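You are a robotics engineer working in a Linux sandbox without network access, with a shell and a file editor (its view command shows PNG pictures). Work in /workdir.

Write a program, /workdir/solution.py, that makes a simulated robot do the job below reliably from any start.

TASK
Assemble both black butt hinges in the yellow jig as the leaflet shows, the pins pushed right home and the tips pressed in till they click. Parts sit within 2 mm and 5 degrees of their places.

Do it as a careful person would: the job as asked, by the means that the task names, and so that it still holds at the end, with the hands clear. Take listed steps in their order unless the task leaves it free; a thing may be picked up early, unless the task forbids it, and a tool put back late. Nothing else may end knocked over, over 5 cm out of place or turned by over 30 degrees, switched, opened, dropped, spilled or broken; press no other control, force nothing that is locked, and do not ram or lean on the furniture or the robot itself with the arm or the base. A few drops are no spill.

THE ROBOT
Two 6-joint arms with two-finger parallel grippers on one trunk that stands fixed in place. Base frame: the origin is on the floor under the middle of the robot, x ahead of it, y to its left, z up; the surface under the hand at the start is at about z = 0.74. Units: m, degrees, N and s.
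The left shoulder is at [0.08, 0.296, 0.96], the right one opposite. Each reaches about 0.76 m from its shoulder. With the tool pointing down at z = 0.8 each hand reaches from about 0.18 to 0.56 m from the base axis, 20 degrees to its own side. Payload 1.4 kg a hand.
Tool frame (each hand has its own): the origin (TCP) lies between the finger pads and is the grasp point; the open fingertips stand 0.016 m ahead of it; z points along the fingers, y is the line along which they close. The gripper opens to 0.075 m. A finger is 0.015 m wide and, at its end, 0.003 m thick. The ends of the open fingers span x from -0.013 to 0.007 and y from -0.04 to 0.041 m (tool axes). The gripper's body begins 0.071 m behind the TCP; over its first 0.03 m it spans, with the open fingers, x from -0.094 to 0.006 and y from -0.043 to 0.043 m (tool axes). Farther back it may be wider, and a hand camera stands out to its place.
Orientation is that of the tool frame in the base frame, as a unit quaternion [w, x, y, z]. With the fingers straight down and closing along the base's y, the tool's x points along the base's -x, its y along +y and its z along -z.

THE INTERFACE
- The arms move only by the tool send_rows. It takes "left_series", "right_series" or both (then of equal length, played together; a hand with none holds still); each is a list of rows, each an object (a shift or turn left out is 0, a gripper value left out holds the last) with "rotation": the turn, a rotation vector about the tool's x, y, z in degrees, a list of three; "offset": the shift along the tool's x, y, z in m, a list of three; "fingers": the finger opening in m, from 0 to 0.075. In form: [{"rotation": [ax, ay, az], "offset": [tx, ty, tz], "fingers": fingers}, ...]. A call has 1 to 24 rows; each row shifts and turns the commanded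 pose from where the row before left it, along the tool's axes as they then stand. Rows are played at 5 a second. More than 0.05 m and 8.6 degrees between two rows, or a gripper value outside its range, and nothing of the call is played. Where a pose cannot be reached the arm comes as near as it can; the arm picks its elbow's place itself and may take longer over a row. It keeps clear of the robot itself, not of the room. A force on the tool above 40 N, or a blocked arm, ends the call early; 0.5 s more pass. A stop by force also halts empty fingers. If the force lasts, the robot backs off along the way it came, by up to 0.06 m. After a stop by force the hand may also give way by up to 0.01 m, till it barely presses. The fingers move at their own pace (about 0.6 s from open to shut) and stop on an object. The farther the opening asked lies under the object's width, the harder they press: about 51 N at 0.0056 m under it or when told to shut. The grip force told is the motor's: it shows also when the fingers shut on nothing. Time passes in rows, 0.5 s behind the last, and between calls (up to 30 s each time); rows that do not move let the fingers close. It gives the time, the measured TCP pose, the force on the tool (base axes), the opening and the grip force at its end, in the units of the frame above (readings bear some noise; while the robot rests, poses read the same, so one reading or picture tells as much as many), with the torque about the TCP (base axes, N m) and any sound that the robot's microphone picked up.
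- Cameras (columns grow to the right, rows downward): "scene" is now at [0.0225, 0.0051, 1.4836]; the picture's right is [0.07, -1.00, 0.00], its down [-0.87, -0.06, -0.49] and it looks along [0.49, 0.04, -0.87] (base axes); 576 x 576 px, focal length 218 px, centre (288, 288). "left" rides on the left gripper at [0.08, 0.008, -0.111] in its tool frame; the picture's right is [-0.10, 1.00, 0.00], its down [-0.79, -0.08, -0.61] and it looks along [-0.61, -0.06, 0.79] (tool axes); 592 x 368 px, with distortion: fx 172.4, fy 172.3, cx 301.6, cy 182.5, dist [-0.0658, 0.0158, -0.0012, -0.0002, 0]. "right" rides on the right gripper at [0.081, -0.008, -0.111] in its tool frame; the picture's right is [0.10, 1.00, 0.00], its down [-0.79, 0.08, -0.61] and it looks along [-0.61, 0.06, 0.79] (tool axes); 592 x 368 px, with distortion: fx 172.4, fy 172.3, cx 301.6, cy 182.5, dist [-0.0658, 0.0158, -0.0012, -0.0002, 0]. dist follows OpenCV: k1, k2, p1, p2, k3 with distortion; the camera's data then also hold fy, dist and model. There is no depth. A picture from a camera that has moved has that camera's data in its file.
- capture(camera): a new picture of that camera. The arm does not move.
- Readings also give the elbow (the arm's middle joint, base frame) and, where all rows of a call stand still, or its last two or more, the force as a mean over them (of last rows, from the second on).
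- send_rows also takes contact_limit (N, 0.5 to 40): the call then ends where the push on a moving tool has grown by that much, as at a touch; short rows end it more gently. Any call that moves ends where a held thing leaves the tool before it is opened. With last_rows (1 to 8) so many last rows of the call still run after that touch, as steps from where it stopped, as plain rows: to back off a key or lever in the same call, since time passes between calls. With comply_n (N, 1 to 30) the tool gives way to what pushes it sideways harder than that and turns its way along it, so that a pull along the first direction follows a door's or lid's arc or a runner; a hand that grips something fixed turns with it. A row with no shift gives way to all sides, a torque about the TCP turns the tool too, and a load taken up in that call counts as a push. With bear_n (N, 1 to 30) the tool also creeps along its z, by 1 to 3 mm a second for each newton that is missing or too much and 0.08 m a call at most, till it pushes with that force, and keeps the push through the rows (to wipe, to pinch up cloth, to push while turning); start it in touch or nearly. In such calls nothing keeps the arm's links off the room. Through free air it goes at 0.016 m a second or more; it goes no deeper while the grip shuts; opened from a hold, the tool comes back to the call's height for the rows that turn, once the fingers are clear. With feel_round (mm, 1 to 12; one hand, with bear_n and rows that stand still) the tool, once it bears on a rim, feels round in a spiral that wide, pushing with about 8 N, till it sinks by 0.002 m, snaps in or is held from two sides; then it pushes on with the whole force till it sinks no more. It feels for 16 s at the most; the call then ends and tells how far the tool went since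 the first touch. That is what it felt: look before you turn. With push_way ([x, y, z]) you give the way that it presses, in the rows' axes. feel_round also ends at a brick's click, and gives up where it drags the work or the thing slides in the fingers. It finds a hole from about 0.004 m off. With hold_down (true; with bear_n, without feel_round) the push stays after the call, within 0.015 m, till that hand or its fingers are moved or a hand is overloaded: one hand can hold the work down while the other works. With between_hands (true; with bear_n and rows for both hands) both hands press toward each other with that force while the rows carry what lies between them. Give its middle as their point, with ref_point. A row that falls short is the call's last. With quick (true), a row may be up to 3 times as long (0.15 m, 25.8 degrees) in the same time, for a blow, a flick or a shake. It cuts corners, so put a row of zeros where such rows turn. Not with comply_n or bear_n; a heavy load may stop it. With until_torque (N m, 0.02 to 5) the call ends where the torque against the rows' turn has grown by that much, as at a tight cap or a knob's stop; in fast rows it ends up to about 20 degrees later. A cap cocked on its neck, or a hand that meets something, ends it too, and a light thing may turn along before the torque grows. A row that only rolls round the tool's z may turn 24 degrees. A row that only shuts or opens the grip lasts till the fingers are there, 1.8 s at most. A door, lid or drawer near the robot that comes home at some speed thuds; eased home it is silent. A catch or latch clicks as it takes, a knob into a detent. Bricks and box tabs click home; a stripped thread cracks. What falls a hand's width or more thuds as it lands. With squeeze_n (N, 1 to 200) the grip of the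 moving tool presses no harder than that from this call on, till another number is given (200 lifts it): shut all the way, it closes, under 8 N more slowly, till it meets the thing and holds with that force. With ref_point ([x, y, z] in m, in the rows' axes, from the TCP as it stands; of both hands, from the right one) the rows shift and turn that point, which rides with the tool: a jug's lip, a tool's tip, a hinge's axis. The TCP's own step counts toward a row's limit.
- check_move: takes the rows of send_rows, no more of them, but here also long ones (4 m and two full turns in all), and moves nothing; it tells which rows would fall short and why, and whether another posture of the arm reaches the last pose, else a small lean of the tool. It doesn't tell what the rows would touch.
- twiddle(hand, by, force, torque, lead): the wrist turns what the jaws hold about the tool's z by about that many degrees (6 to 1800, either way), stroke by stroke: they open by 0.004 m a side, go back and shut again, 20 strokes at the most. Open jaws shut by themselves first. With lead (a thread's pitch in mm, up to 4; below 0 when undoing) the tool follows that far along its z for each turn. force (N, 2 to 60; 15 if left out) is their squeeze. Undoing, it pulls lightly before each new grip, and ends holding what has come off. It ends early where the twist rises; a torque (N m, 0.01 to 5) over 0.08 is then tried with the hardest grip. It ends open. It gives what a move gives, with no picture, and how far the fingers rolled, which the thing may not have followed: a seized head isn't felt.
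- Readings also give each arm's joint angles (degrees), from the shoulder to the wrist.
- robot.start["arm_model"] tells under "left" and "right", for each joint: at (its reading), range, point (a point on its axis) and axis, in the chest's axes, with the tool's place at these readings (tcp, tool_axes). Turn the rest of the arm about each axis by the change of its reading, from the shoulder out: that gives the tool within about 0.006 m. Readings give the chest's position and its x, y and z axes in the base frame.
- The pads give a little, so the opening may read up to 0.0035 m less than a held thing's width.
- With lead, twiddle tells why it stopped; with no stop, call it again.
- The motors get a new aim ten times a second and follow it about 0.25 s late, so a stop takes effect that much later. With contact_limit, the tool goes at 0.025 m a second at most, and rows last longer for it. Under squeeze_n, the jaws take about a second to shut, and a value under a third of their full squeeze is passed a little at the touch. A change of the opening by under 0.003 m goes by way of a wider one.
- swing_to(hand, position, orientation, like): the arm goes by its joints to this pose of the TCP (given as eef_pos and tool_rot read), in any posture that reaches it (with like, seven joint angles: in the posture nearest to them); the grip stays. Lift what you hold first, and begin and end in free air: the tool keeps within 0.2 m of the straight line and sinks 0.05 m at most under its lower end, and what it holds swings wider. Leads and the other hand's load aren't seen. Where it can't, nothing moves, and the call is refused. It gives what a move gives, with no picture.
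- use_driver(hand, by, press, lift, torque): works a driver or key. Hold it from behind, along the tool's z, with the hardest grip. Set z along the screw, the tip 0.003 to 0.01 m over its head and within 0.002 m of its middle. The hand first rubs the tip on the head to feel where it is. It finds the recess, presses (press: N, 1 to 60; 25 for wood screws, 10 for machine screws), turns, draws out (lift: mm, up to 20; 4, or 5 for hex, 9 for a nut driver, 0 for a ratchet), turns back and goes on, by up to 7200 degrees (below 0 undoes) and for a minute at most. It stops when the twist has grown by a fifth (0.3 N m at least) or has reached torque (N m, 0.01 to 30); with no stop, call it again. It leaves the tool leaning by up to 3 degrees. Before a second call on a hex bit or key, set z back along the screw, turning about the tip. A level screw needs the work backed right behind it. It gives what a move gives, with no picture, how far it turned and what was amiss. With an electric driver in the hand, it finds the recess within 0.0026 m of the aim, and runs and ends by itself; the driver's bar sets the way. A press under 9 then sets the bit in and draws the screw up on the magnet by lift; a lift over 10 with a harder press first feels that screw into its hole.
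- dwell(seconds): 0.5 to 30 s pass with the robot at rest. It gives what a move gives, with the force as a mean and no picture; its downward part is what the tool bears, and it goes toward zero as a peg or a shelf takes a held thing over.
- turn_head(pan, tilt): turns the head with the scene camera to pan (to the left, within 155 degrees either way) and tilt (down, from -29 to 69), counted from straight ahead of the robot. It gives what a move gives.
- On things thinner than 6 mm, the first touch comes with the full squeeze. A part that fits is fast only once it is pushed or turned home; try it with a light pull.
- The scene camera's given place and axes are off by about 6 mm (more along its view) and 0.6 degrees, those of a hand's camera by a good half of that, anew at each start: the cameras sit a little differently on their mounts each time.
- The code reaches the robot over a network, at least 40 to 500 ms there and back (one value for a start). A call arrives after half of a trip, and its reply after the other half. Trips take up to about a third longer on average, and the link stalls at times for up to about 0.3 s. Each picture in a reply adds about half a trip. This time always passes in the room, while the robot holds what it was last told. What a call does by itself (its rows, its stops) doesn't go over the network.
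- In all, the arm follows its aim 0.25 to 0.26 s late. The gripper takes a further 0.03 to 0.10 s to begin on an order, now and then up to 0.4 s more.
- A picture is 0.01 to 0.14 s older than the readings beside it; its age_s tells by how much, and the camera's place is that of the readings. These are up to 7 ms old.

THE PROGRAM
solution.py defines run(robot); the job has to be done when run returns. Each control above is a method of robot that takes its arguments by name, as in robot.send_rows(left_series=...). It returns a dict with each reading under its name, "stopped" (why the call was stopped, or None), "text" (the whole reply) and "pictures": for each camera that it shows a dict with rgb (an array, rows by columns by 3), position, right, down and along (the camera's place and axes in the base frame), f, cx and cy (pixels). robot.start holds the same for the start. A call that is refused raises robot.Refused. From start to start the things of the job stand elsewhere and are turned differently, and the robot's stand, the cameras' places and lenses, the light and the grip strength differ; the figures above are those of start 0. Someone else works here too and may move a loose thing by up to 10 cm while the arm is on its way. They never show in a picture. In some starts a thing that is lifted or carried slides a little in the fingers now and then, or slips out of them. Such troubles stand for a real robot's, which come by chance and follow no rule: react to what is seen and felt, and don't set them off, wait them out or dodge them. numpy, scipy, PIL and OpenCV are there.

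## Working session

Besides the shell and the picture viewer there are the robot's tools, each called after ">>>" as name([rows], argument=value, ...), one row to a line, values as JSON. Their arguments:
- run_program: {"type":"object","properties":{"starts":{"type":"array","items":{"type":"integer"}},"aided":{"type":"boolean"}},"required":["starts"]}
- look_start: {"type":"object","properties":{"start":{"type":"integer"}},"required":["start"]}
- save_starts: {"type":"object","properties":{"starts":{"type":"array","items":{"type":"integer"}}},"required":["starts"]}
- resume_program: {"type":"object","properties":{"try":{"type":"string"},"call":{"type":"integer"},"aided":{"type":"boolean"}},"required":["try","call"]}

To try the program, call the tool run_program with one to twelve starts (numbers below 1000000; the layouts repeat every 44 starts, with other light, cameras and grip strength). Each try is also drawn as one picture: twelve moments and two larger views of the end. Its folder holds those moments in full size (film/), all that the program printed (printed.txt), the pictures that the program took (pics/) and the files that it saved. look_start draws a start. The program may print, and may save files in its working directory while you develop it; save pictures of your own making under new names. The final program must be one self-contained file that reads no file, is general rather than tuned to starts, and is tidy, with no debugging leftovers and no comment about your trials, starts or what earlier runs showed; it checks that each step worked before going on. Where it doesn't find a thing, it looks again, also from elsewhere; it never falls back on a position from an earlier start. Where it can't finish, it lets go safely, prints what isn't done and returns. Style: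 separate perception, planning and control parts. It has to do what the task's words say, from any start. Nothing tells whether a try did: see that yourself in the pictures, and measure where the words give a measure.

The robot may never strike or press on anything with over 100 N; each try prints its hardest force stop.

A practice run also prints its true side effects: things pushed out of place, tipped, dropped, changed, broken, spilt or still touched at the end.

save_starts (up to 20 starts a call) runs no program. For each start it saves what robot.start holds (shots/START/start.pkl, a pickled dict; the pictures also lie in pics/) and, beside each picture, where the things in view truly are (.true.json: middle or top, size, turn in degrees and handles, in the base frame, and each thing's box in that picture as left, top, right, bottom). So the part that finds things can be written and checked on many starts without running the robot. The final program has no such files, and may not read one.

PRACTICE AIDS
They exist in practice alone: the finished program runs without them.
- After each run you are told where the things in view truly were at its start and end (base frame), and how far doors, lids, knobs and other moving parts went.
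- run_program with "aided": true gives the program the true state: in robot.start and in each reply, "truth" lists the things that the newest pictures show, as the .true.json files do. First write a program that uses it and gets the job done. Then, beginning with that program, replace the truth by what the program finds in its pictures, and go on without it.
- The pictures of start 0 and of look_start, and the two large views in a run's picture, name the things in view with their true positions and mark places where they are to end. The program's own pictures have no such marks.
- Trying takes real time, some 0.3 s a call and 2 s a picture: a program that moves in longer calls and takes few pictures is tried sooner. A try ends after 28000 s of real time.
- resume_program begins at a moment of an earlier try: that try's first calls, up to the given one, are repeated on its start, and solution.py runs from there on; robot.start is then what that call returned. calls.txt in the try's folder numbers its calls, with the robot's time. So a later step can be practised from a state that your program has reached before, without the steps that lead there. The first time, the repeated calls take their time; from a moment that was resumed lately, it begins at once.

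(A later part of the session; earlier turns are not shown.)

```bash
    undone = [f"{name} of the {hinge.label} hinge" for hinge in bench.hinges for name in ORDER if name not in hinge.checked]
    print("Not done: " + ", ".join(undone) if undone else "Both hinges are assembled.")
    hands.stand_by()


def run(robot):
    try:
        arms = [Arm(robot, name) for name in ("left", "right")]
        for arm in arms:
            get_ready(robot, arm)
        bench = find_bench(robot)
        finish(bench, Hands(bench, *arms))
    except (Trouble, robot.Refused) as trouble:
        print(f"Stopped: {trouble}")
E
python3 - <<'E'
s=open('/workdir/dev/harness.py').read()
a=s.index("def state_of("); b=s.index("def guarded(")
s=s[:a]+'''def state_of(bench, hands):
    arms = [hands.left, hands.right]
    return dict(fixtures={n: b.pose for n, b in bench.fixtures.items()}, loose=[(b.name, b.pose) for b in bench.loose], lost=bench.lost,
                hinges=[({n: b.pose for n, b in h.parts.items()}, h.checked) for h in bench.hinges], busy=hands.busy and arms.index(hands.busy),
                arms=[dict(kin=a.kinematics.__dict__, err={k: v for k, v in a.error.__dict__.items() if k != 'kinematics'}, held=a.held and (a.held.name, a.held.pose),
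                           rest={k: v for k, v in a.__dict__.items() if k not in ('robot', 'kinematics', 'error', 'held', 'reply')}) for a in arms])
STATES = {}
def checkpoint(bench, hands):
    n = hands.left.robot.n; STATES[str(n)] = pickle.dumps(state_of(bench, hands))
def restore(robot, blob):
    st = pickle.loads(blob); bench = Bench({n: body_of(n, p) for n, p in st['fixtures'].items()})
    bench.loose = [body_of(*b) for b in st['loose']]; bench.lost = st['lost']; arms = []
    for h, (parts, checked) in zip(bench.hinges, st['hinges']): h.parts = {n: body_of(n, p) for n, p in parts.items()}; h.checked = checked
    for d in st['arms']:
        a = Arm.__new__(Arm); a.__dict__.update(d['rest']); a.robot = robot
        a.kinematics = Kinematics.__new__(Kinematics); a.kinematics.__dict__.update(d['kin'])
        a.error = ArmError(a.kinematics); a.error.__dict__.update(d['err']); a.held = d['held'] and body_of(*d['held']); arms.append(a)
    hands = Hands(bench, *arms); hands.busy = None if st['busy'] is None else arms[st['busy']]
    return bench, hands
'''+s[b:]
s=s.replace("where=traceback.extract_stack(limit=2)[0].name,","where=[f.name for f in traceback.extract_stack(limit=3)[:2] if f.name != 'sight'][-1], nloose=len(self.loose),")
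s=s.replace("    for u, p in zip(unknowns, before): s += f' moved{fmt(twist_between(p, u.body.pose) * U)}'\n    if arm.held: s += f' slid{fmt(twist_between(rec[\"tool\"] @ hold0, arm.held.pose) * U)}'",
"    for u, p in zip(unknowns, before): s += f' moved{fmt(twist_between(p, u.body.pose) * U)}'\n    if arm.held:\n        d = twist_between(rec['tool'] @ hold0, arm.held.pose) * U; s += f' slid{fmt(d)}'\n        if np.linalg.norm(d[:3]) > 2 or np.abs(d[3:]).max() > 3: SUM.append(f'slid{np.linalg.norm(d[:3]):.0f}mm{np.linalg.norm(d[3:]):.0f}d@L{len(LOOKS)-1}')")
s=s.replace("LOOKS, CALLS, NOTES = [], [], []","LOOKS, CALLS, NOTES, SUM = [], [], [], []")
open('/workdir/dev/harness.py','w').write(s)
E
cat > dev/full.py <<'E'
_run, _feed, _head_gap, _do_step, _push, _plan, _survey, _point, _for_part = run, Arm.feed, head_gap, do_step, Arm.push, plan_transfer, Bench.survey, with_point_seen, Hands.for_part
def feed(self, goal, way, till, slack, steer):
    n = self.robot.n; ok = _feed(self, goal, way, till, slack, steer)
    say(f'   feed {ok} c{n}-{self.robot.n} short {self.short(goal, way) / MM:.1f} till {till / MM:.1f} miss', fmt(twist_between(goal, self.tool) * U), 'F', fmt(self.force), 'lead', fmt(twist_between(self.reading, self.command) * U, 0))
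    if not ok and self.short(goal, way) > till + 2.5 * MM: SUM.append(f'{self.short(goal, way) / MM:.0f}!')
    return ok
def push(self, force, point):
    before = self.tool; _push(self, force, point); say('   push F', fmt(self.force), 'moved', fmt(twist_between(before, self.tool) * U), self.reply.get('heard') or '')
    if self.reply.get('heard'): SUM.append(f'{self.reply["heard"]}{abs(self.force[1]):.0f}')
def head_gap(*a):
    g = _head_gap(*a); say(f'   gap {g / MM:.2f}'); SUM.append(f'g{g / MM:.1f}'); return g
def with_point_seen(picture, pin, across):
    p = _point(picture, pin, across); say('   point', fmt((apply(p, PIN_LENGTH * Y) - apply(pin.pose, PIN_LENGTH * Y)) * 1000)); return p
def plan_transfer(kin, sides, part, seat, obstacles):
    t0 = time.process_time(); plan = _plan(kin, sides, part, seat, obstacles)
    if not plan: say('   no plan', sides); SUM.append('noplan'); return plan
    grip, arrival = plan; z = grip[:3, 2]; z2 = (inverse(seat) @ arrival @ grip)[:3, 2]
    t = f'(s{np.arcsin(abs(z[1])) / DEG:.0f} l{np.arctan2(z[0], -z[2]) / DEG:.0f}>{np.arctan2(z2[0], -z2[2]) / DEG:.0f})'
    say('   plan', t, sides, 'grip', fmt(grip[:3, 3] * 1000), f'strain {kin.strain(part.pose @ grip):.1f} {kin.strain(arrival @ grip):.1f} {time.process_time() - t0:.1f}s'); return plan
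def survey(self, arm, name, point):
    t0 = time.process_time(); parts = _survey(self, arm, name, point)
    for b in parts: say('   see', b.name, fmt(b.centre() * 1000), 'yaw', round(heading(b.pose) / DEG, 1), 'tilt', round(np.arccos(min(b.pose[2, 2], 1)) / DEG, 1), self.in_slot(b), f'{time.process_time() - t0:.1f}s')
    return parts
def for_part(self, name):
    checkpoint(self.bench, self); say(f'=== {name} c{self.left.robot.n} t={self.left.robot.t}'); SUM.append('|' + {LEAF3: '3', LEAF2: '2'}.get(name, name[0]))
    return _for_part(self, name)
_print = print
def say(*a): NOTES.append(' '.join(map(str, a)))
def print(*a):
    say('>>', *a); t = ' '.join(map(str, a))
    if 'left the tool' in t: t = 'SLIP' if not t.startswith('   !!') else '   **'
    SUM.append('<' + t[-300:].split('leaf: ')[-1].split('pin: ')[-1].split('tip: ')[-1] + '>') if not t.startswith(('   **', '   !!')) else None
Arm.feed, Arm.push, Bench.survey, Hands.for_part = feed, push, survey, for_part
@guarded
def _go(robot):
    if 'BLOB' in globals(): finish(*restore(robot, BLOB))
    else: _run(robot)
def run(robot):
    _go(robot); open('notes.txt', 'w').write('\n'.join(NOTES) + '\n'); _print(' '.join(SUM), f't={CALLS[-1][3].get("t")}')
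E
python3 - <<'E'
s=open('/workdir/dev/relook.py').read()
a=s.index("def bench_of("); b=s.index("def relook(")
s=s[:a]+'''def bench_of(r):
    bodies=[body_of(*b) for b in r['scene0']]
    b=Bench({x.name:x for x in bodies[:4]}); b.loose=bodies[4:]
    return b
'''+s[b:]
open('/workdir/dev/relook.py','w').write(s)
E
cat > /tmp/r6.py <<'E'
import sys; sys.path.insert(0,'/workdir/dev')
from relook import *
for run,idx in (('017_start1',(0,4,15,25,29,32)),('017_start0',(0,10)),('016',(16,))):
    L=looks(run)
    for i in idx:
        r=L[i]; v,b,arm=relook(r); names=LEAVES if r['arm']=='left' and run!='016' else ((PIN,) if r['arm']=='right' else (TIP,))
        t=time.time(); parts=find_parts(v,names,apply(r['tool0'],(0.045,0,0.13)))
        print(run,i,r['where'],f'{time.time()-t:.1f}s')
        for p in parts: print('   ',p.name,fmt(p.centre()*1000),round(heading(p.pose)/DEG),'tilt',round(np.arccos(min(p.pose[2,2],1))/DEG,1),b.in_slot(p),round(v.with_part(p,.1,.1).support(p),2))
for run,idx in (('017_start1',(14,24)),('017_start0',(9,17,33,41))):
    L=looks(run)
    for i in idx:
        r=L[i]; v,b,arm=relook(r)
        for u in v.unknowns: print(run,i,fmt(twist_between(u.mean,u.body.pose)*U),round(v.support(u.body),2),fmt(np.abs(u.body.corners()-u.body.at(u.mean).corners()).max(0)*1000))
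L=looks('017_start1')
for i in (36,37,38,40,44,50,52,60):
    v,b,arm=relook(L[i]); p=with_point_seen(v.picture,arm.held,v.carrier.body.pose[:3,1]); print(i,fmt(apply(inverse(b.hinges[0].place),apply(p,PIN_LENGTH*Y))*1000),fmt((inverse(v.carrier.body.pose)@p)[:3,1],3))
E
python3 /tmp/r6.py
```

```text
017_start1 0 survey 1.9s
    three-knuckle leaf [496.2 297.1 761.2] 0 tilt 0.0 True 0.86
    three-knuckle leaf [497.3 163.8 761.2] 1 tilt 0.0 True 0.86
    two-knuckle leaf [420.3 162.6 761.1] 0 tilt 0.0 True 0.8
    two-knuckle leaf [419.1 296.6 761.1] 1 tilt 0.0 True 0.78
017_start1 4 survey 1.8s
    two-knuckle leaf [710.1 -107.8 743.1] -121 tilt 0.0 False 0.62
017_start1 15 survey 1.5s
    two-knuckle leaf [420.2 162.5 761.1] 0 tilt 0.0 True 0.74
    three-knuckle leaf [501.7 39.0 752.6] 18 tilt 4.3 False 0.83
    two-knuckle leaf [419.2 296.5 761.1] 1 tilt 0.0 True 0.72
017_start1 25 survey 0.9s
    pin [439.1 -430.7 764.1] 1 tilt 0.0 True 0.75
    pin [487.2 -430.4 764.1] 1 tilt 0.0 True 0.9
017_start1 29 survey 1.0s
    pin [439.2 -431.1 764.1] 0 tilt 0.0 True 0.87
    pin [499.7 -375.1 752.9] -1 tilt 4.5 False 0.93
017_start1 32 survey 0.9s
    pin [500.3 -373.8 752.0] 0 tilt 4.5 False 0.93
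    pin [439.2 -431.4 764.1] 1 tilt 0.0 True 0.81
017_start0 0 survey 1.3s
    three-knuckle leaf [483.9 246.8 761.2] 1 tilt 0.0 True 0.96
    three-knuckle leaf [481.0 380.2 761.2] 1 tilt 0.0 True 0.87
    two-knuckle leaf [406.8 244.9 761.1] 1 tilt 0.0 True 0.81
    two-knuckle leaf [403.8 378.8 761.1] 1 tilt 0.0 True 0.71
017_start0 10 survey 2.0s
    three-knuckle leaf [517.4 18.8 767.2] 0 tilt 0.0 False 0.94
016 16 take 0.2s
017_start1 14 [0.4 -0.6 -0.6 -0.2 -0.3 -0.1] 0.93 [0.4 0.7 0.7]
017_start1 24 [-0.0 -0.4 0.4 0.3 2.3 -0.4] 0.82 [0.6 0.5 2.0]
017_start0 9 [-0.4 -0.1 0.4 0.2 -0.7 -0.2] 0.96 [0.7 0.3 1.1]
017_start0 17 [-0.7 -0.6 -0.5 -0.3 -0.4 -0.2] 0.94 [0.9 0.8 0.8]
017_start0 33 [-1.6 -0.4 -0.6 -0.4 -0.6 -0.3] 0.95 [2.0 0.7 1.0]
017_start0 41 [0.4 -0.6 -0.5 -0.1 -0.7 -0.1] 0.96 [0.5 0.6 0.6]
36 [1.4 -55.4 27.5] [-0.950 -0.001 0.313]
37 [0.1 -54.4 -4.0] [-0.950 -0.001 0.312]
38 [-0.1 -54.2 -4.3] [-0.950 -0.001 0.312]
40 [1.3 -54.4 -5.1] [-0.951 -0.002 0.309]
44 [0.7 -54.8 -4.9] [-0.950 -0.002 0.311]
50 [0.9 -54.5 -9.0] [-0.950 0.000 0.314]
52 [-0.8 -54.0 -5.3] [-0.954 0.001 0.301]
60 [1.7 -56.7 33.9] [-0.997 0.004 0.082]
```

```bash
cd /workdir; ls; wc -l src/*
```

```text
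dev
pics
runs
shots
solution.py
src
start0
   85 src/a_base.py
  241 src/b_shapes.py
  167 src/c_vision.py
  324 src/d_fit.py
  226 src/e_plan.py
  136 src/f_control.py
  485 src/g_job.py
 1664 total
```

```bash
cd /workdir; cat src/a_base.py src/b_shapes.py
```

```text
"""Assembles two butt hinges in their jig: for each nest two leaves, then the pin, then the tip.

The parts of this file, in order:
  geometry    rigid motions, and the shapes of the jig, the holders, the parts and the hand
  perception  the shapes are searched for in the pictures, and their edges fitted to them
  planning    the arm's kinematics and errors, and the choice of grips and viewpoints
  control     the moves of one arm
  the job     the steps of the leaflet, each with its check
"""
import copy
import itertools

import cv2
import numpy as np
from scipy.ndimage import zoom
from scipy.optimize import linprog
from scipy.spatial import ConvexHull
from scipy.spatial.transform import Rotation

MM = 0.001
DEG = np.pi / 180
X, Y, Z = np.eye(3)


class Trouble(Exception):
    """A step did not go as planned."""


# ======================================================================================
# Geometry: rigid motions (4 x 4 matrices; a twist is a shift followed by a rotation vector)
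# ======================================================================================

def unit(v):
    v = np.asarray(v, float)
    return v / np.maximum(np.linalg.norm(v, axis=-1, keepdims=True), 1e-12)


def rot(vector):
    return cv2.Rodrigues(np.asarray(vector, float))[0]


def rot_vector(matrix):
    return Rotation.from_matrix(matrix).as_rotvec()


def pose(position=(0, 0, 0), axes=None):
    out = np.eye(4)
    out[:3, 3] = position
    if axes is not None:
        out[:3, :3] = axes
    return out


def inverse(a):
    return pose(-a[:3, :3].T @ a[:3, 3], a[:3, :3].T)


def apply(a, points):
    return np.asarray(points, float) @ a[:3, :3].T + a[:3, 3]


def shifted(a, shift):
    return pose(a[:3, 3] + shift, a[:3, :3])


def twisted(a, twist):
    """The pose shifted, and turned about its own origin, along the outer axes."""
    return pose(a[:3, 3] + twist[:3], rot(twist[3:]) @ a[:3, :3])


def turned_about(a, point, vector):
    return pose(point, rot(vector)) @ shifted(a, -np.asarray(point))


def twist_between(a, b):
    return np.r_[b[:3, 3] - a[:3, 3], rot_vector(b[:3, :3] @ a[:3, :3].T)]


def heading(a):
    return np.arctan2(a[1, 0], a[0, 0])


def spread(shifts, turns, axes=np.eye(3)):
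    """Root of a twist's covariance, from its deviations in mm and degrees along the given axes."""
    return np.kron(np.eye(2), axes) * np.r_[np.ones(3) * shifts * MM, np.ones(3) * turns * DEG]


# ======================================================================================
# Geometry: the shapes, made of convex pieces (sizes in mm; a hinge's axis runs along y)
# ======================================================================================

TABLE_Z = 0.74
TABLE, YELLOW, SHADED, MIRRORED, STEEL, BLACK, WOOD, BRASS, HIDDEN = range(9)

KNUCKLE_RADIUS = 6.5 * MM
KNUCKLE_PITCH = 20.25 * MM
HINGE_HALF_LENGTH = 50 * MM
PLATE_THICKNESS = 3 * MM
HEAD_LENGTH = 16.5 * MM
GROOVE_DISTANCE = 3.5 * MM      # from a head's shoulder to the groove around it
PIN_LENGTH = 92 * MM
STEM_LENGTH = 6.5 * MM
NESTS = np.array([(55, 0, 30.5), (-65, 0, 30.5)]) * MM      # hinge axes in the jig, far nest first

# A finger's outline as its camera sees it, in tool axes; y counts outward from the gap.
FINGER_OUTLINE = np.array([(-36.9, 1.25, -20), (-6.3, -0.25, 13.85), (5.15, 0.15, 15.8), (5.9, 2.75, 16),
                           (6.15, 7.6, -11.7), (6.55, 22.35, -48)]) * MM


class Solid:
    """A convex piece of a body, in one paint."""

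    def __init__(self, corners, paint):
        self.corners, self.paint = np.asarray(corners, float) * MM, paint
        hull = ConvexHull(self.corners)
        keys = np.round(hull.equations * [1, 1, 1, 10], 4) + 0.0
        _, first, face = np.unique(keys, axis=0, return_index=True, return_inverse=True)
        face = face.ravel()
        self.planes, self.volume = hull.equations[first], hull.volume
        edges = np.array([(*np.delete(hull.simplices[i], k), face[i], face[j])
                          for i, around in enumerate(hull.neighbors) for k, j in enumerate(around)
                          if face[i] < face[j]])
        self.ends, self.faces = edges[:, :2], edges[:, 2:]
        self.centre = (self.corners.min(0) + self.corners.max(0)) / 2
        self.radius = np.linalg.norm(self.corners - self.centre, axis=1).max()

    def hit(self, eyes, rays):
        """Which rays meet the solid, how far from their eyes, and the normals of the faces met."""
        to_centre = self.centre - eyes
        along = np.sum(rays * to_centre, axis=1)
        near = np.flatnonzero((np.sum(to_centre ** 2, axis=1) - along ** 2 < self.radius ** 2)
                              & (along > -self.radius))
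        slope = rays[near] @ self.planes[:, :3].T
        slope[slope == 0] = 1e-12
        reach = -self.heights(eyes[near] if len(eyes) > 1 else eyes) / slope
        enter = np.where(slope < 0, reach, 0)
        met = enter.max(axis=1) < np.where(slope > 0, reach, np.inf).min(axis=1)
        return near[met], enter[met].max(axis=1), self.planes[enter[met].argmax(axis=1), :3]

    def heights(self, points):
        """How far the points lie outside each face."""
        return points @ self.planes[:, :3].T + self.planes[:, 3]


class Body:
    """A rigid thing and where it is thought to be."""

    def __init__(self, name, shape, place):
        self.name, self.shape, self.pose = name, shape, place

    def at(self, place):
        return Body(self.name, self.shape, place)

    def corners(self):
        return apply(self.pose, np.concatenate([solid.corners for solid in self.shape]))

    def centre(self):
        """The centre of mass."""
        return apply(self.pose, np.average([solid.centre for solid in self.shape], axis=0,
                                           weights=[solid.volume for solid in self.shape]))

    def distances(self, points):
        """About how far the points lie from the body; below zero inside it."""
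        own = apply(inverse(self.pose), points)
        return np.min([solid.heights(own).max(axis=1) for solid in self.shape], axis=0)


def cast(eyes, rays, bodies):
    """Depth, paint and normal of what each ray meets first; the table lies behind all."""
    eyes = np.atleast_2d(eyes)
    depth = np.where(rays[:, 2] < 0, (TABLE_Z - eyes[:, 2]) / np.minimum(rays[:, 2], -1e-9), np.inf)
    paint, normals = np.full(len(rays), TABLE), np.tile(Z, (len(rays), 1))
    for body in bodies:
        own_eyes, own_rays = apply(inverse(body.pose), eyes), rays @ body.pose[:3, :3]
        for solid in body.shape:
            met, reach, faces = solid.hit(own_eyes, own_rays)
            front = reach < depth[met]
            met = met[front]
            depth[met], paint[met], normals[met] = reach[front], solid.paint, faces[front] @ body.pose[:3, :3].T
    return depth, paint, normals


def render(eye, rays, bodies):
    """Depth and look along each ray: upright yellow faces lie in shade, and steel mirrors the yellow."""
    depth, paint, normals = cast(eye, rays, bodies)
    paint[(paint == YELLOW) & (normals[:, 2] < 0.5)] = SHADED
    steel = np.flatnonzero((paint == STEEL) & (normals[:, 2] < 0.9))
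    if len(steel):
        rays, normals = rays[steel], normals[steel]
        bounced = rays - 2 * normals * np.sum(rays * normals, axis=1, keepdims=True)
        beyond = cast(eye + rays * depth[steel, None] + 0.01 * MM * normals, bounced, bodies)[1]
        paint[steel[beyond == YELLOW]] = MIRRORED
    return depth, paint


def box(xs, ys, zs, paint):
    return Solid(list(itertools.product(xs, ys, zs)), paint)


def round_piece(profile, paint):
    """A piece turned about y, from (y, radius) pairs."""
    angles = (np.arange(20) + 0.5) * np.pi / 10
    return Solid([(1.006 * r * np.cos(a), y, 1.006 * r * np.sin(a)) for y, r in profile for a in angles], paint)


def bolt(x, y, radius, zs, sides):
    angles = np.arange(sides) * 2 * np.pi / sides
    return Solid([(x + radius * np.cos(a), y + radius * np.sin(a), z) for z in zs for a in angles], BLACK)


def board(half_x, half_y):
    """The wooden foot of a holder, screwed down at two corners."""
    return [box((-half_x, half_x), (-half_y, half_y), (0, 7.45), WOOD),
            *(bolt(s * (half_x - 7.5), -s * (half_y - 7.6), 4.4, (7.45, 8.45), 12) for s in (-1, 1))]


def slab(middle, half, zs):
    """A yellow block with bevelled top edges."""
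    return Solid([(*(middle + corner * (np.array(half) - inset)), z)
                  for corner in np.array([(1, 1), (1, -1), (-1, 1), (-1, -1)])
                  for inset, z in ((0, zs[0]), (0, zs[1] - 0.6), (0.6, zs[1]))], YELLOW)


def jig_shape():
    def wall(foot, top, flare):
        return [(0, foot), (0, top - 4.3), (flare, top), (7.3, top), (7.3, foot)]

    shape = [slab((0, 0), (119.9, 85.85), (1.6, 8))]
    shape += [bolt(x, y, 6.2, (8, 13), 6) for x in (-108.6, 108.6) for y in (-74.8, 74.8)]
    for middle, side in itertools.product((60.1, -59.9), (-1, 1)):
        shape.append(slab((middle, side * 33.7), (48.85, 16.2), (8, 24)))
        for end, inner in ((1, 16), (-1, 26.2)):
            shape.append(Solid([(middle + end * (41.7 + out), side * y, z)
                                for out, z in wall(24, 31, 2.35) for y in (18.9, 49.5)], STEEL))
            shape.append(Solid([(middle + end * x, side * (50.75 + out), z)
                                for out, z in wall(8, 32.15, 2.7) for x in (inner, 49)], STEEL))
    return shape


def tray_shape():
    return board(84.7, 134.5) + [box((-71.5, 66), (middle + side * 18.8, middle + side * 44.2), (7.45, 18), WOOD)
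                                 for middle in (-67, 67) for side in (-1, 1)]


def pin_rack_shape():
    return board(44.7, 65.7) + [box((x - 4, x + 4), (y - 4, y + 4), (7.45, 21.3), WOOD)
                                for x in (-24, 24) for y in (-30, 38)]


def tip_rack_shape():
    return board(21.6, 54.7) + [box((-4, 4), (y - 7, y + 7), (7.45, 17), WOOD) for y in (-28, 28)]


def leaf_shape(width, knuckles):
    """The plate, which runs to x = width, then the knuckles, then the webs that join them."""
    inner, spans = np.copysign(7.8, width), [(20.3 * k - 9.35, 20.3 * k + 9.35) for k in knuckles]
    return [box((inner, width), (-50, 50), (-6.5, -3.35), BLACK),
            *(round_piece([(y, 6.15) for y in span], BLACK) for span in spans),
            *(box((0, inner), span, (-6.5, -3.35), BLACK) for span in spans)]


def button_shape(way, length, taper):
    """A pin or a tip: its origin is at the shoulder, and its shank runs the given way along y."""
    return [round_piece([(0, 6.4), (-way * 12.4, 6.4), (-way * 15, 5.2), (-way * 16.2, 2.6)], BRASS),
            round_piece([(0, 2.8), (way * (length - taper), 2.8), (way * length, 1.3)], BRASS)]


def hand_shape(gap, margin=0.0):
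    """The fingers and the gripper's body, grown by a margin."""
    def section(z, back, inner, outer, side):
        return [(x, side * (gap / 2 / MM + y), z) for x in (back - 1.4 * margin, 6.1 + margin)
                for y in (inner - margin, outer + margin)]

    levels = [(16 + margin, -4.4, 0, 2.8), (-11.7, -29.4, 0.9, 7.6), (-66, -78, 2.5, 30)]
    fingers = [Solid(section(*low, side) + section(*high, side), HIDDEN)
               for side in (-1, 1) for low, high in zip(levels, levels[1:])]
    return fingers + [box((-100, 12), (-60, 60), (-200, -56), HIDDEN)]


JIG, TRAY, PIN_RACK, TIP_RACK = "jig", "leaf tray", "pin rack", "tip rack"
LEAF3, LEAF2, PIN, TIP = "three-knuckle leaf", "two-knuckle leaf", "pin", "tip"
SHAPES = {JIG: jig_shape(), TRAY: tray_shape(), PIN_RACK: pin_rack_shape(), TIP_RACK: tip_rack_shape(),
          LEAF3: leaf_shape(46.2, (-2, 0, 2)), LEAF2: leaf_shape(-35.65, (-1, 1)),
          PIN: button_shape(1, 91.7, 5), TIP: button_shape(-1, 6, 2.3)}
LEAVES = (LEAF3, LEAF2)

# Each kind of part has a holder, with two slots.
HOLDERS = {LEAF3: TRAY, LEAF2: TRAY, PIN: PIN_RACK, TIP: TIP_RACK}
SLOTS = {LEAF3: [(21.8, -67, 24.5), (21.8, 67, 24.5)], LEAF2: [(-25.5, -67, 24.5), (-25.5, 67, 24.5)],
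         PIN: [(-24, -40, 24.3), (24, -40, 24.3)], TIP: [(0, -35, 23.3), (0, 21, 23.3)]}

# The space behind the jig, where the leaflet leans back; the hands keep out of it.
LEAFLET_SPACE = [Solid([(x, y, z) for z in (0, 270) for x in (125 + 0.3 * z, 450) for y in (-350, 350)], HIDDEN)]


def body_of(name, place):
    return Body(name, SHAPES[name], place)


def underside(name):
    """Points on which a part can rest, in its own axes."""
    corners = np.concatenate([solid.corners for solid in SHAPES[name]])
    low, high = corners.min(axis=0) + 0.3 * MM, corners.max(axis=0) - 0.3 * MM
    xs = np.linspace(low[0], high[0], 12) if name in LEAVES else [0]
    below = np.array([(x, y, -0.02) for x in xs for y in np.linspace(low[1], high[1], 30)])
    depth = cast(below, np.tile(Z, (len(below), 1)), [body_of(name, pose())])[0]
    return (below + depth[:, None].clip(0, 1) * Z)[depth < 1]


UNDERSIDES = {name: underside(name) for name in HOLDERS}


def rested(name, place, scene):
    """The part at that spot, lowered and tilted till it rests on what lies under it."""
    body = body_of(name, place)
    roll = 0.25 if name in LEAVES else 0
    for _ in range(4):
        points, centre = apply(body.pose, UNDERSIDES[name]), body.centre()
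        gaps = cast(points + 0.1 * Z, np.tile(-Z, (len(points), 1)), scene)[0] - 0.1
        axes = unit(body.pose[:3, :2].T * [1, 1, 0])
        rises = np.column_stack([np.ones(len(points)), *(np.cross(axis, points - centre)[:, 2] for axis in axes)])
        move = linprog([1, 0, 0], -rises, gaps, bounds=[(None, None), (-0.25, 0.25), (-roll, roll)]).x
        body.pose = shifted(turned_about(body.pose, centre, move[1:] @ axes), move[0] * Z)
        if np.abs(move[1:]).max() < 0.5 * DEG:
            break
    return body
```

```bash
cd /workdir; cat src/c_vision.py
```

```text
# ======================================================================================
# Perception: pictures, and the edges of the known shapes in them
# ======================================================================================

# Lightness and warmth of each paint, against the table's.
PAINT_LOOK = np.array([(0, 0), (0.03, 0.66), (-0.07, 0.73), (-0.02, 0.48), (0.04, 0.02), (-0.15, -0.03), (0, 0.33),
                       (0.06, 0.6), (0, 0)])


class Picture:
    """A picture with its lens; pose is the camera's place, first as read and then as fitted."""

    def __init__(self, shot):
        self.focal = np.array([shot["f"], shot.get("fy", shot["f"])], float)
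        self.centre = np.array([shot["cx"], shot["cy"]], float) - 0.5
        self.dist = np.array(shot.get("dist", np.zeros(5)), float)
        axes = Rotation.from_matrix(np.column_stack([shot["right"], shot["down"], shot["along"]])).as_matrix()
        self.pose = pose(shot["position"], axes)
        self.rgb = balance(np.asarray(shot["rgb"], np.float32))
        self.size = np.array(self.rgb.shape[1::-1])
        self.look = appearance(cv2.GaussianBlur(self.rgb, (0, 0), 0.6))

    def project(self, points):
        local = (points - self.pose[:3, 3]) @ self.pose[:3, :3]
        flat = np.clip(local[..., :2] / np.maximum(local[..., 2:], 1e-3), -3, 3)
        x, y = flat[..., 0], flat[..., 1]
        k1, k2, p1, p2, k3 = self.dist
        r2 = x * x + y * y
        radial = 1 + r2 * (k1 + r2 * (k2 + r2 * k3))
        bent = np.stack([x * radial + 2 * p1 * x * y + p2 * (r2 + 2 * x * x),
                         y * radial + 2 * p2 * x * y + p1 * (r2 + 2 * y * y)], -1)
        return bent * self.focal + self.centre

    def rays(self, pixels):
        flat = (np.asarray(pixels, float).reshape(-1, 1, 2) - self.centre) / self.focal
        if len(flat):
            flat = cv2.undistortPointsIter(flat, np.eye(3), self.dist, None, None, (cv2.TERM_CRITERIA_COUNT, 12, 0))
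        return unit(np.c_[flat[:, 0], np.ones(len(flat))]) @ self.pose[:3, :3].T

    def on_level(self, pixels, height):
        rays, eye = self.rays(pixels), self.pose[:3, 3]
        return eye + rays * ((height - eye[2]) / np.minimum(rays[:, 2], -1e-3))[:, None]

    def shows(self, pixels, margin=3):
        return np.all((pixels > margin) & (pixels < self.size - 1 - margin), axis=-1)


def balance(rgb):
    """Takes out the colour cast; most of what the cameras see is grey."""
    pixels = rgb[::4, ::4].reshape(-1, 3)
    pixels = pixels[(pixels.min(axis=1) > 35) & (pixels.max(axis=1) < 235)]
    tints = pixels / pixels.mean(axis=1, keepdims=True)
    grey = tints[np.abs(tints - 1).max(axis=1, initial=0) < 0.2]
    return rgb / np.median(grey, axis=0) if len(grey) > 50 else rgb


def appearance(rgb):
    """Lightness and warmth (yellow against blue) of each pixel; warmth hardly changes in shadow."""
    warm = (0.65 * rgb[..., 0] + 0.35 * rgb[..., 1]) + 8
    return np.stack([0.25 * np.log(warm), 1 - (rgb[..., 2] + 8) / warm], -1).astype(np.float32)


def sample(image, pixels):
    pixels = pixels.astype(np.float32)
    return cv2.remap(image, pixels[..., 0], pixels[..., 1], cv2.INTER_CUBIC, borderMode=cv2.BORDER_REPLICATE)


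def profiles(image, pixels, across, offsets):
    """The image along a short line across each edge point, smoothed a little along the edge."""
    spots = pixels[:, None] + across[:, None] * offsets[:, None]
    along = (across[:, ::-1] * [1, -1])[:, None]
    return sum(sample(image, spots + k * along) for k in (-1, 0, 1)) / 3


def edge_offsets(rgb, pixels, across):
    """How far across from each point the colour is halfway between the edge's two sides."""
    offsets = np.arange(-2.5, 2.6, 0.25)
    colours = profiles(rgb, pixels, across, offsets)
    colours = colours - 0.6 * colours.mean(axis=2, keepdims=True)
    change = unit(colours[:, -4] - colours[:, 3])
    middles = offsets[1:] - 0.125
    slope = np.maximum(np.einsum("nkc,nc->nk", np.diff(colours, axis=1), change), 0)
    slope = slope ** 2 * np.exp(-0.5 * (middles / 2.0) ** 2) + 1e-9
    return slope @ middles / slope.sum(axis=1)


def edge_slopes(picture, points, across, pivot):
    """Pixels that edge points move across their edges, for a twist about a pivot."""
    pixels = picture.project(points)
    by_shift = np.stack([np.sum((picture.project(points + 1e-5 * axis) - pixels) * across, axis=1)
                         for axis in np.eye(3)], 1) / 1e-5
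    return np.c_[by_shift, np.cross(points - pivot, by_shift)]


class Outline:
    """Points on those edges of a body where the picture should change from one paint to another."""

    def __init__(self, picture, body, scene, spacing=3.0):
        eye = picture.pose[:3, 3]
        own_eye = apply(inverse(body.pose), eye)
        segments = []
        for solid in body.shape:
            front = (solid.heights(own_eye) > 0)[solid.faces]
            shown = front.any(axis=1) if solid.paint in (YELLOW, STEEL) else front[:, 0] != front[:, 1]
            segments.append(solid.corners[solid.ends[shown]])
        segments = np.concatenate(segments)
        ends = picture.project(apply(body.pose, segments))
        length = np.minimum(np.linalg.norm(ends[:, 1] - ends[:, 0], axis=1), 600)
        count = np.maximum(np.round(length / spacing), 1).astype(int)
        which = np.repeat(np.arange(len(count)), count)
        share = (np.arange(len(which)) - np.repeat(np.cumsum(count) - count, count) + 0.5) / count[which]
        run = segments[which, 1] - segments[which, 0]
        points = segments[which, 0] + share[:, None] * run
        placed = apply(body.pose, points)
        pixels = picture.project(placed)
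        along = unit(picture.project(apply(body.pose, points + 1e-4 * unit(run))) - pixels)
        across = along[:, ::-1] * [1, -1]
        keep = np.flatnonzero(picture.shows(pixels) & ((placed - eye) @ picture.pose[:3, 2] > 0.02))

        sides = pixels[keep, None] + across[keep, None] * np.array([-1.5, -0.3, 0.3, 1.5])[:, None]
        depth, paint = render(eye, picture.rays(sides), scene)
        depth, paint = depth.reshape(-1, 4), paint.reshape(-1, 4)
        step = PAINT_LOOK[paint[:, 2]] - PAINT_LOOK[paint[:, 1]]
        good = ((depth[:, 1:3].min(axis=1) > np.linalg.norm(placed[keep] - eye, axis=1) - 2.5 * MM)
                & (paint[:, 0] == paint[:, 1]) & (paint[:, 2] == paint[:, 3])
                & (np.linalg.norm(step, axis=1) > 0.05) & np.all(paint != HIDDEN, axis=1))
        keep = keep[good]
        self.body, self.points, self.across = body, points[keep], across[keep]
        self.step, self.paints = step[good], paint[good, 1:3]
        self.weight = np.minimum(length / count / spacing, 1)[which][keep]

    def pixels(self, picture):
        return picture.project(apply(self.body.pose, self.points))

    def response(self, picture, reach):
        """How well the picture steps in the expected way, at half pixels across each edge point."""
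        offsets = np.arange(-reach - 1, reach + 1.1, 0.5)
        look = profiles(picture.look, self.pixels(picture), self.across, offsets)
        slope = np.einsum("nkc,nc->nk", look[:, 4:] - look[:, :-4], self.step)
        return offsets[2:-2], slope / np.sum(self.step ** 2, axis=1, keepdims=True)

    def match(self, picture, reach):
        """Finds the edge next to each point; sets where it lies and how clear it is."""
        self.found = self.pixels(picture)
        self.clear = np.zeros(len(self.points))
        if not len(self.points):
            return
        offsets, response = self.response(picture, reach)
        middle = response[:, 1:-1]
        peaks = np.where((middle >= response[:, :-2]) & (middle > response[:, 2:]), middle, 0)
        best = np.argmax(np.minimum(peaks, 0.6) * np.exp(-0.5 * (offsets[1:-1] / reach) ** 2), axis=1)
        self.clear = np.clip((peaks[np.arange(len(best)), best] - 0.08) / 0.25, 0, 1)
        found = self.found + self.across * offsets[1:-1][best, None]
        self.found = found + self.across * edge_offsets(picture.rgb, found, self.across)[:, None]

    def misses(self, picture):
        return np.sum((self.found - self.pixels(picture)) * self.across, axis=1)

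    def gradient(self, picture, pivot):
        return edge_slopes(picture, apply(self.body.pose, self.points), self.across, pivot)

    def support(self, picture):
        """The share of the outline that the picture confirms."""
        good = self.clear * (np.abs(self.misses(picture)) < 1.0)
        return float(self.weight @ good / max(self.weight.sum(), 4))
```

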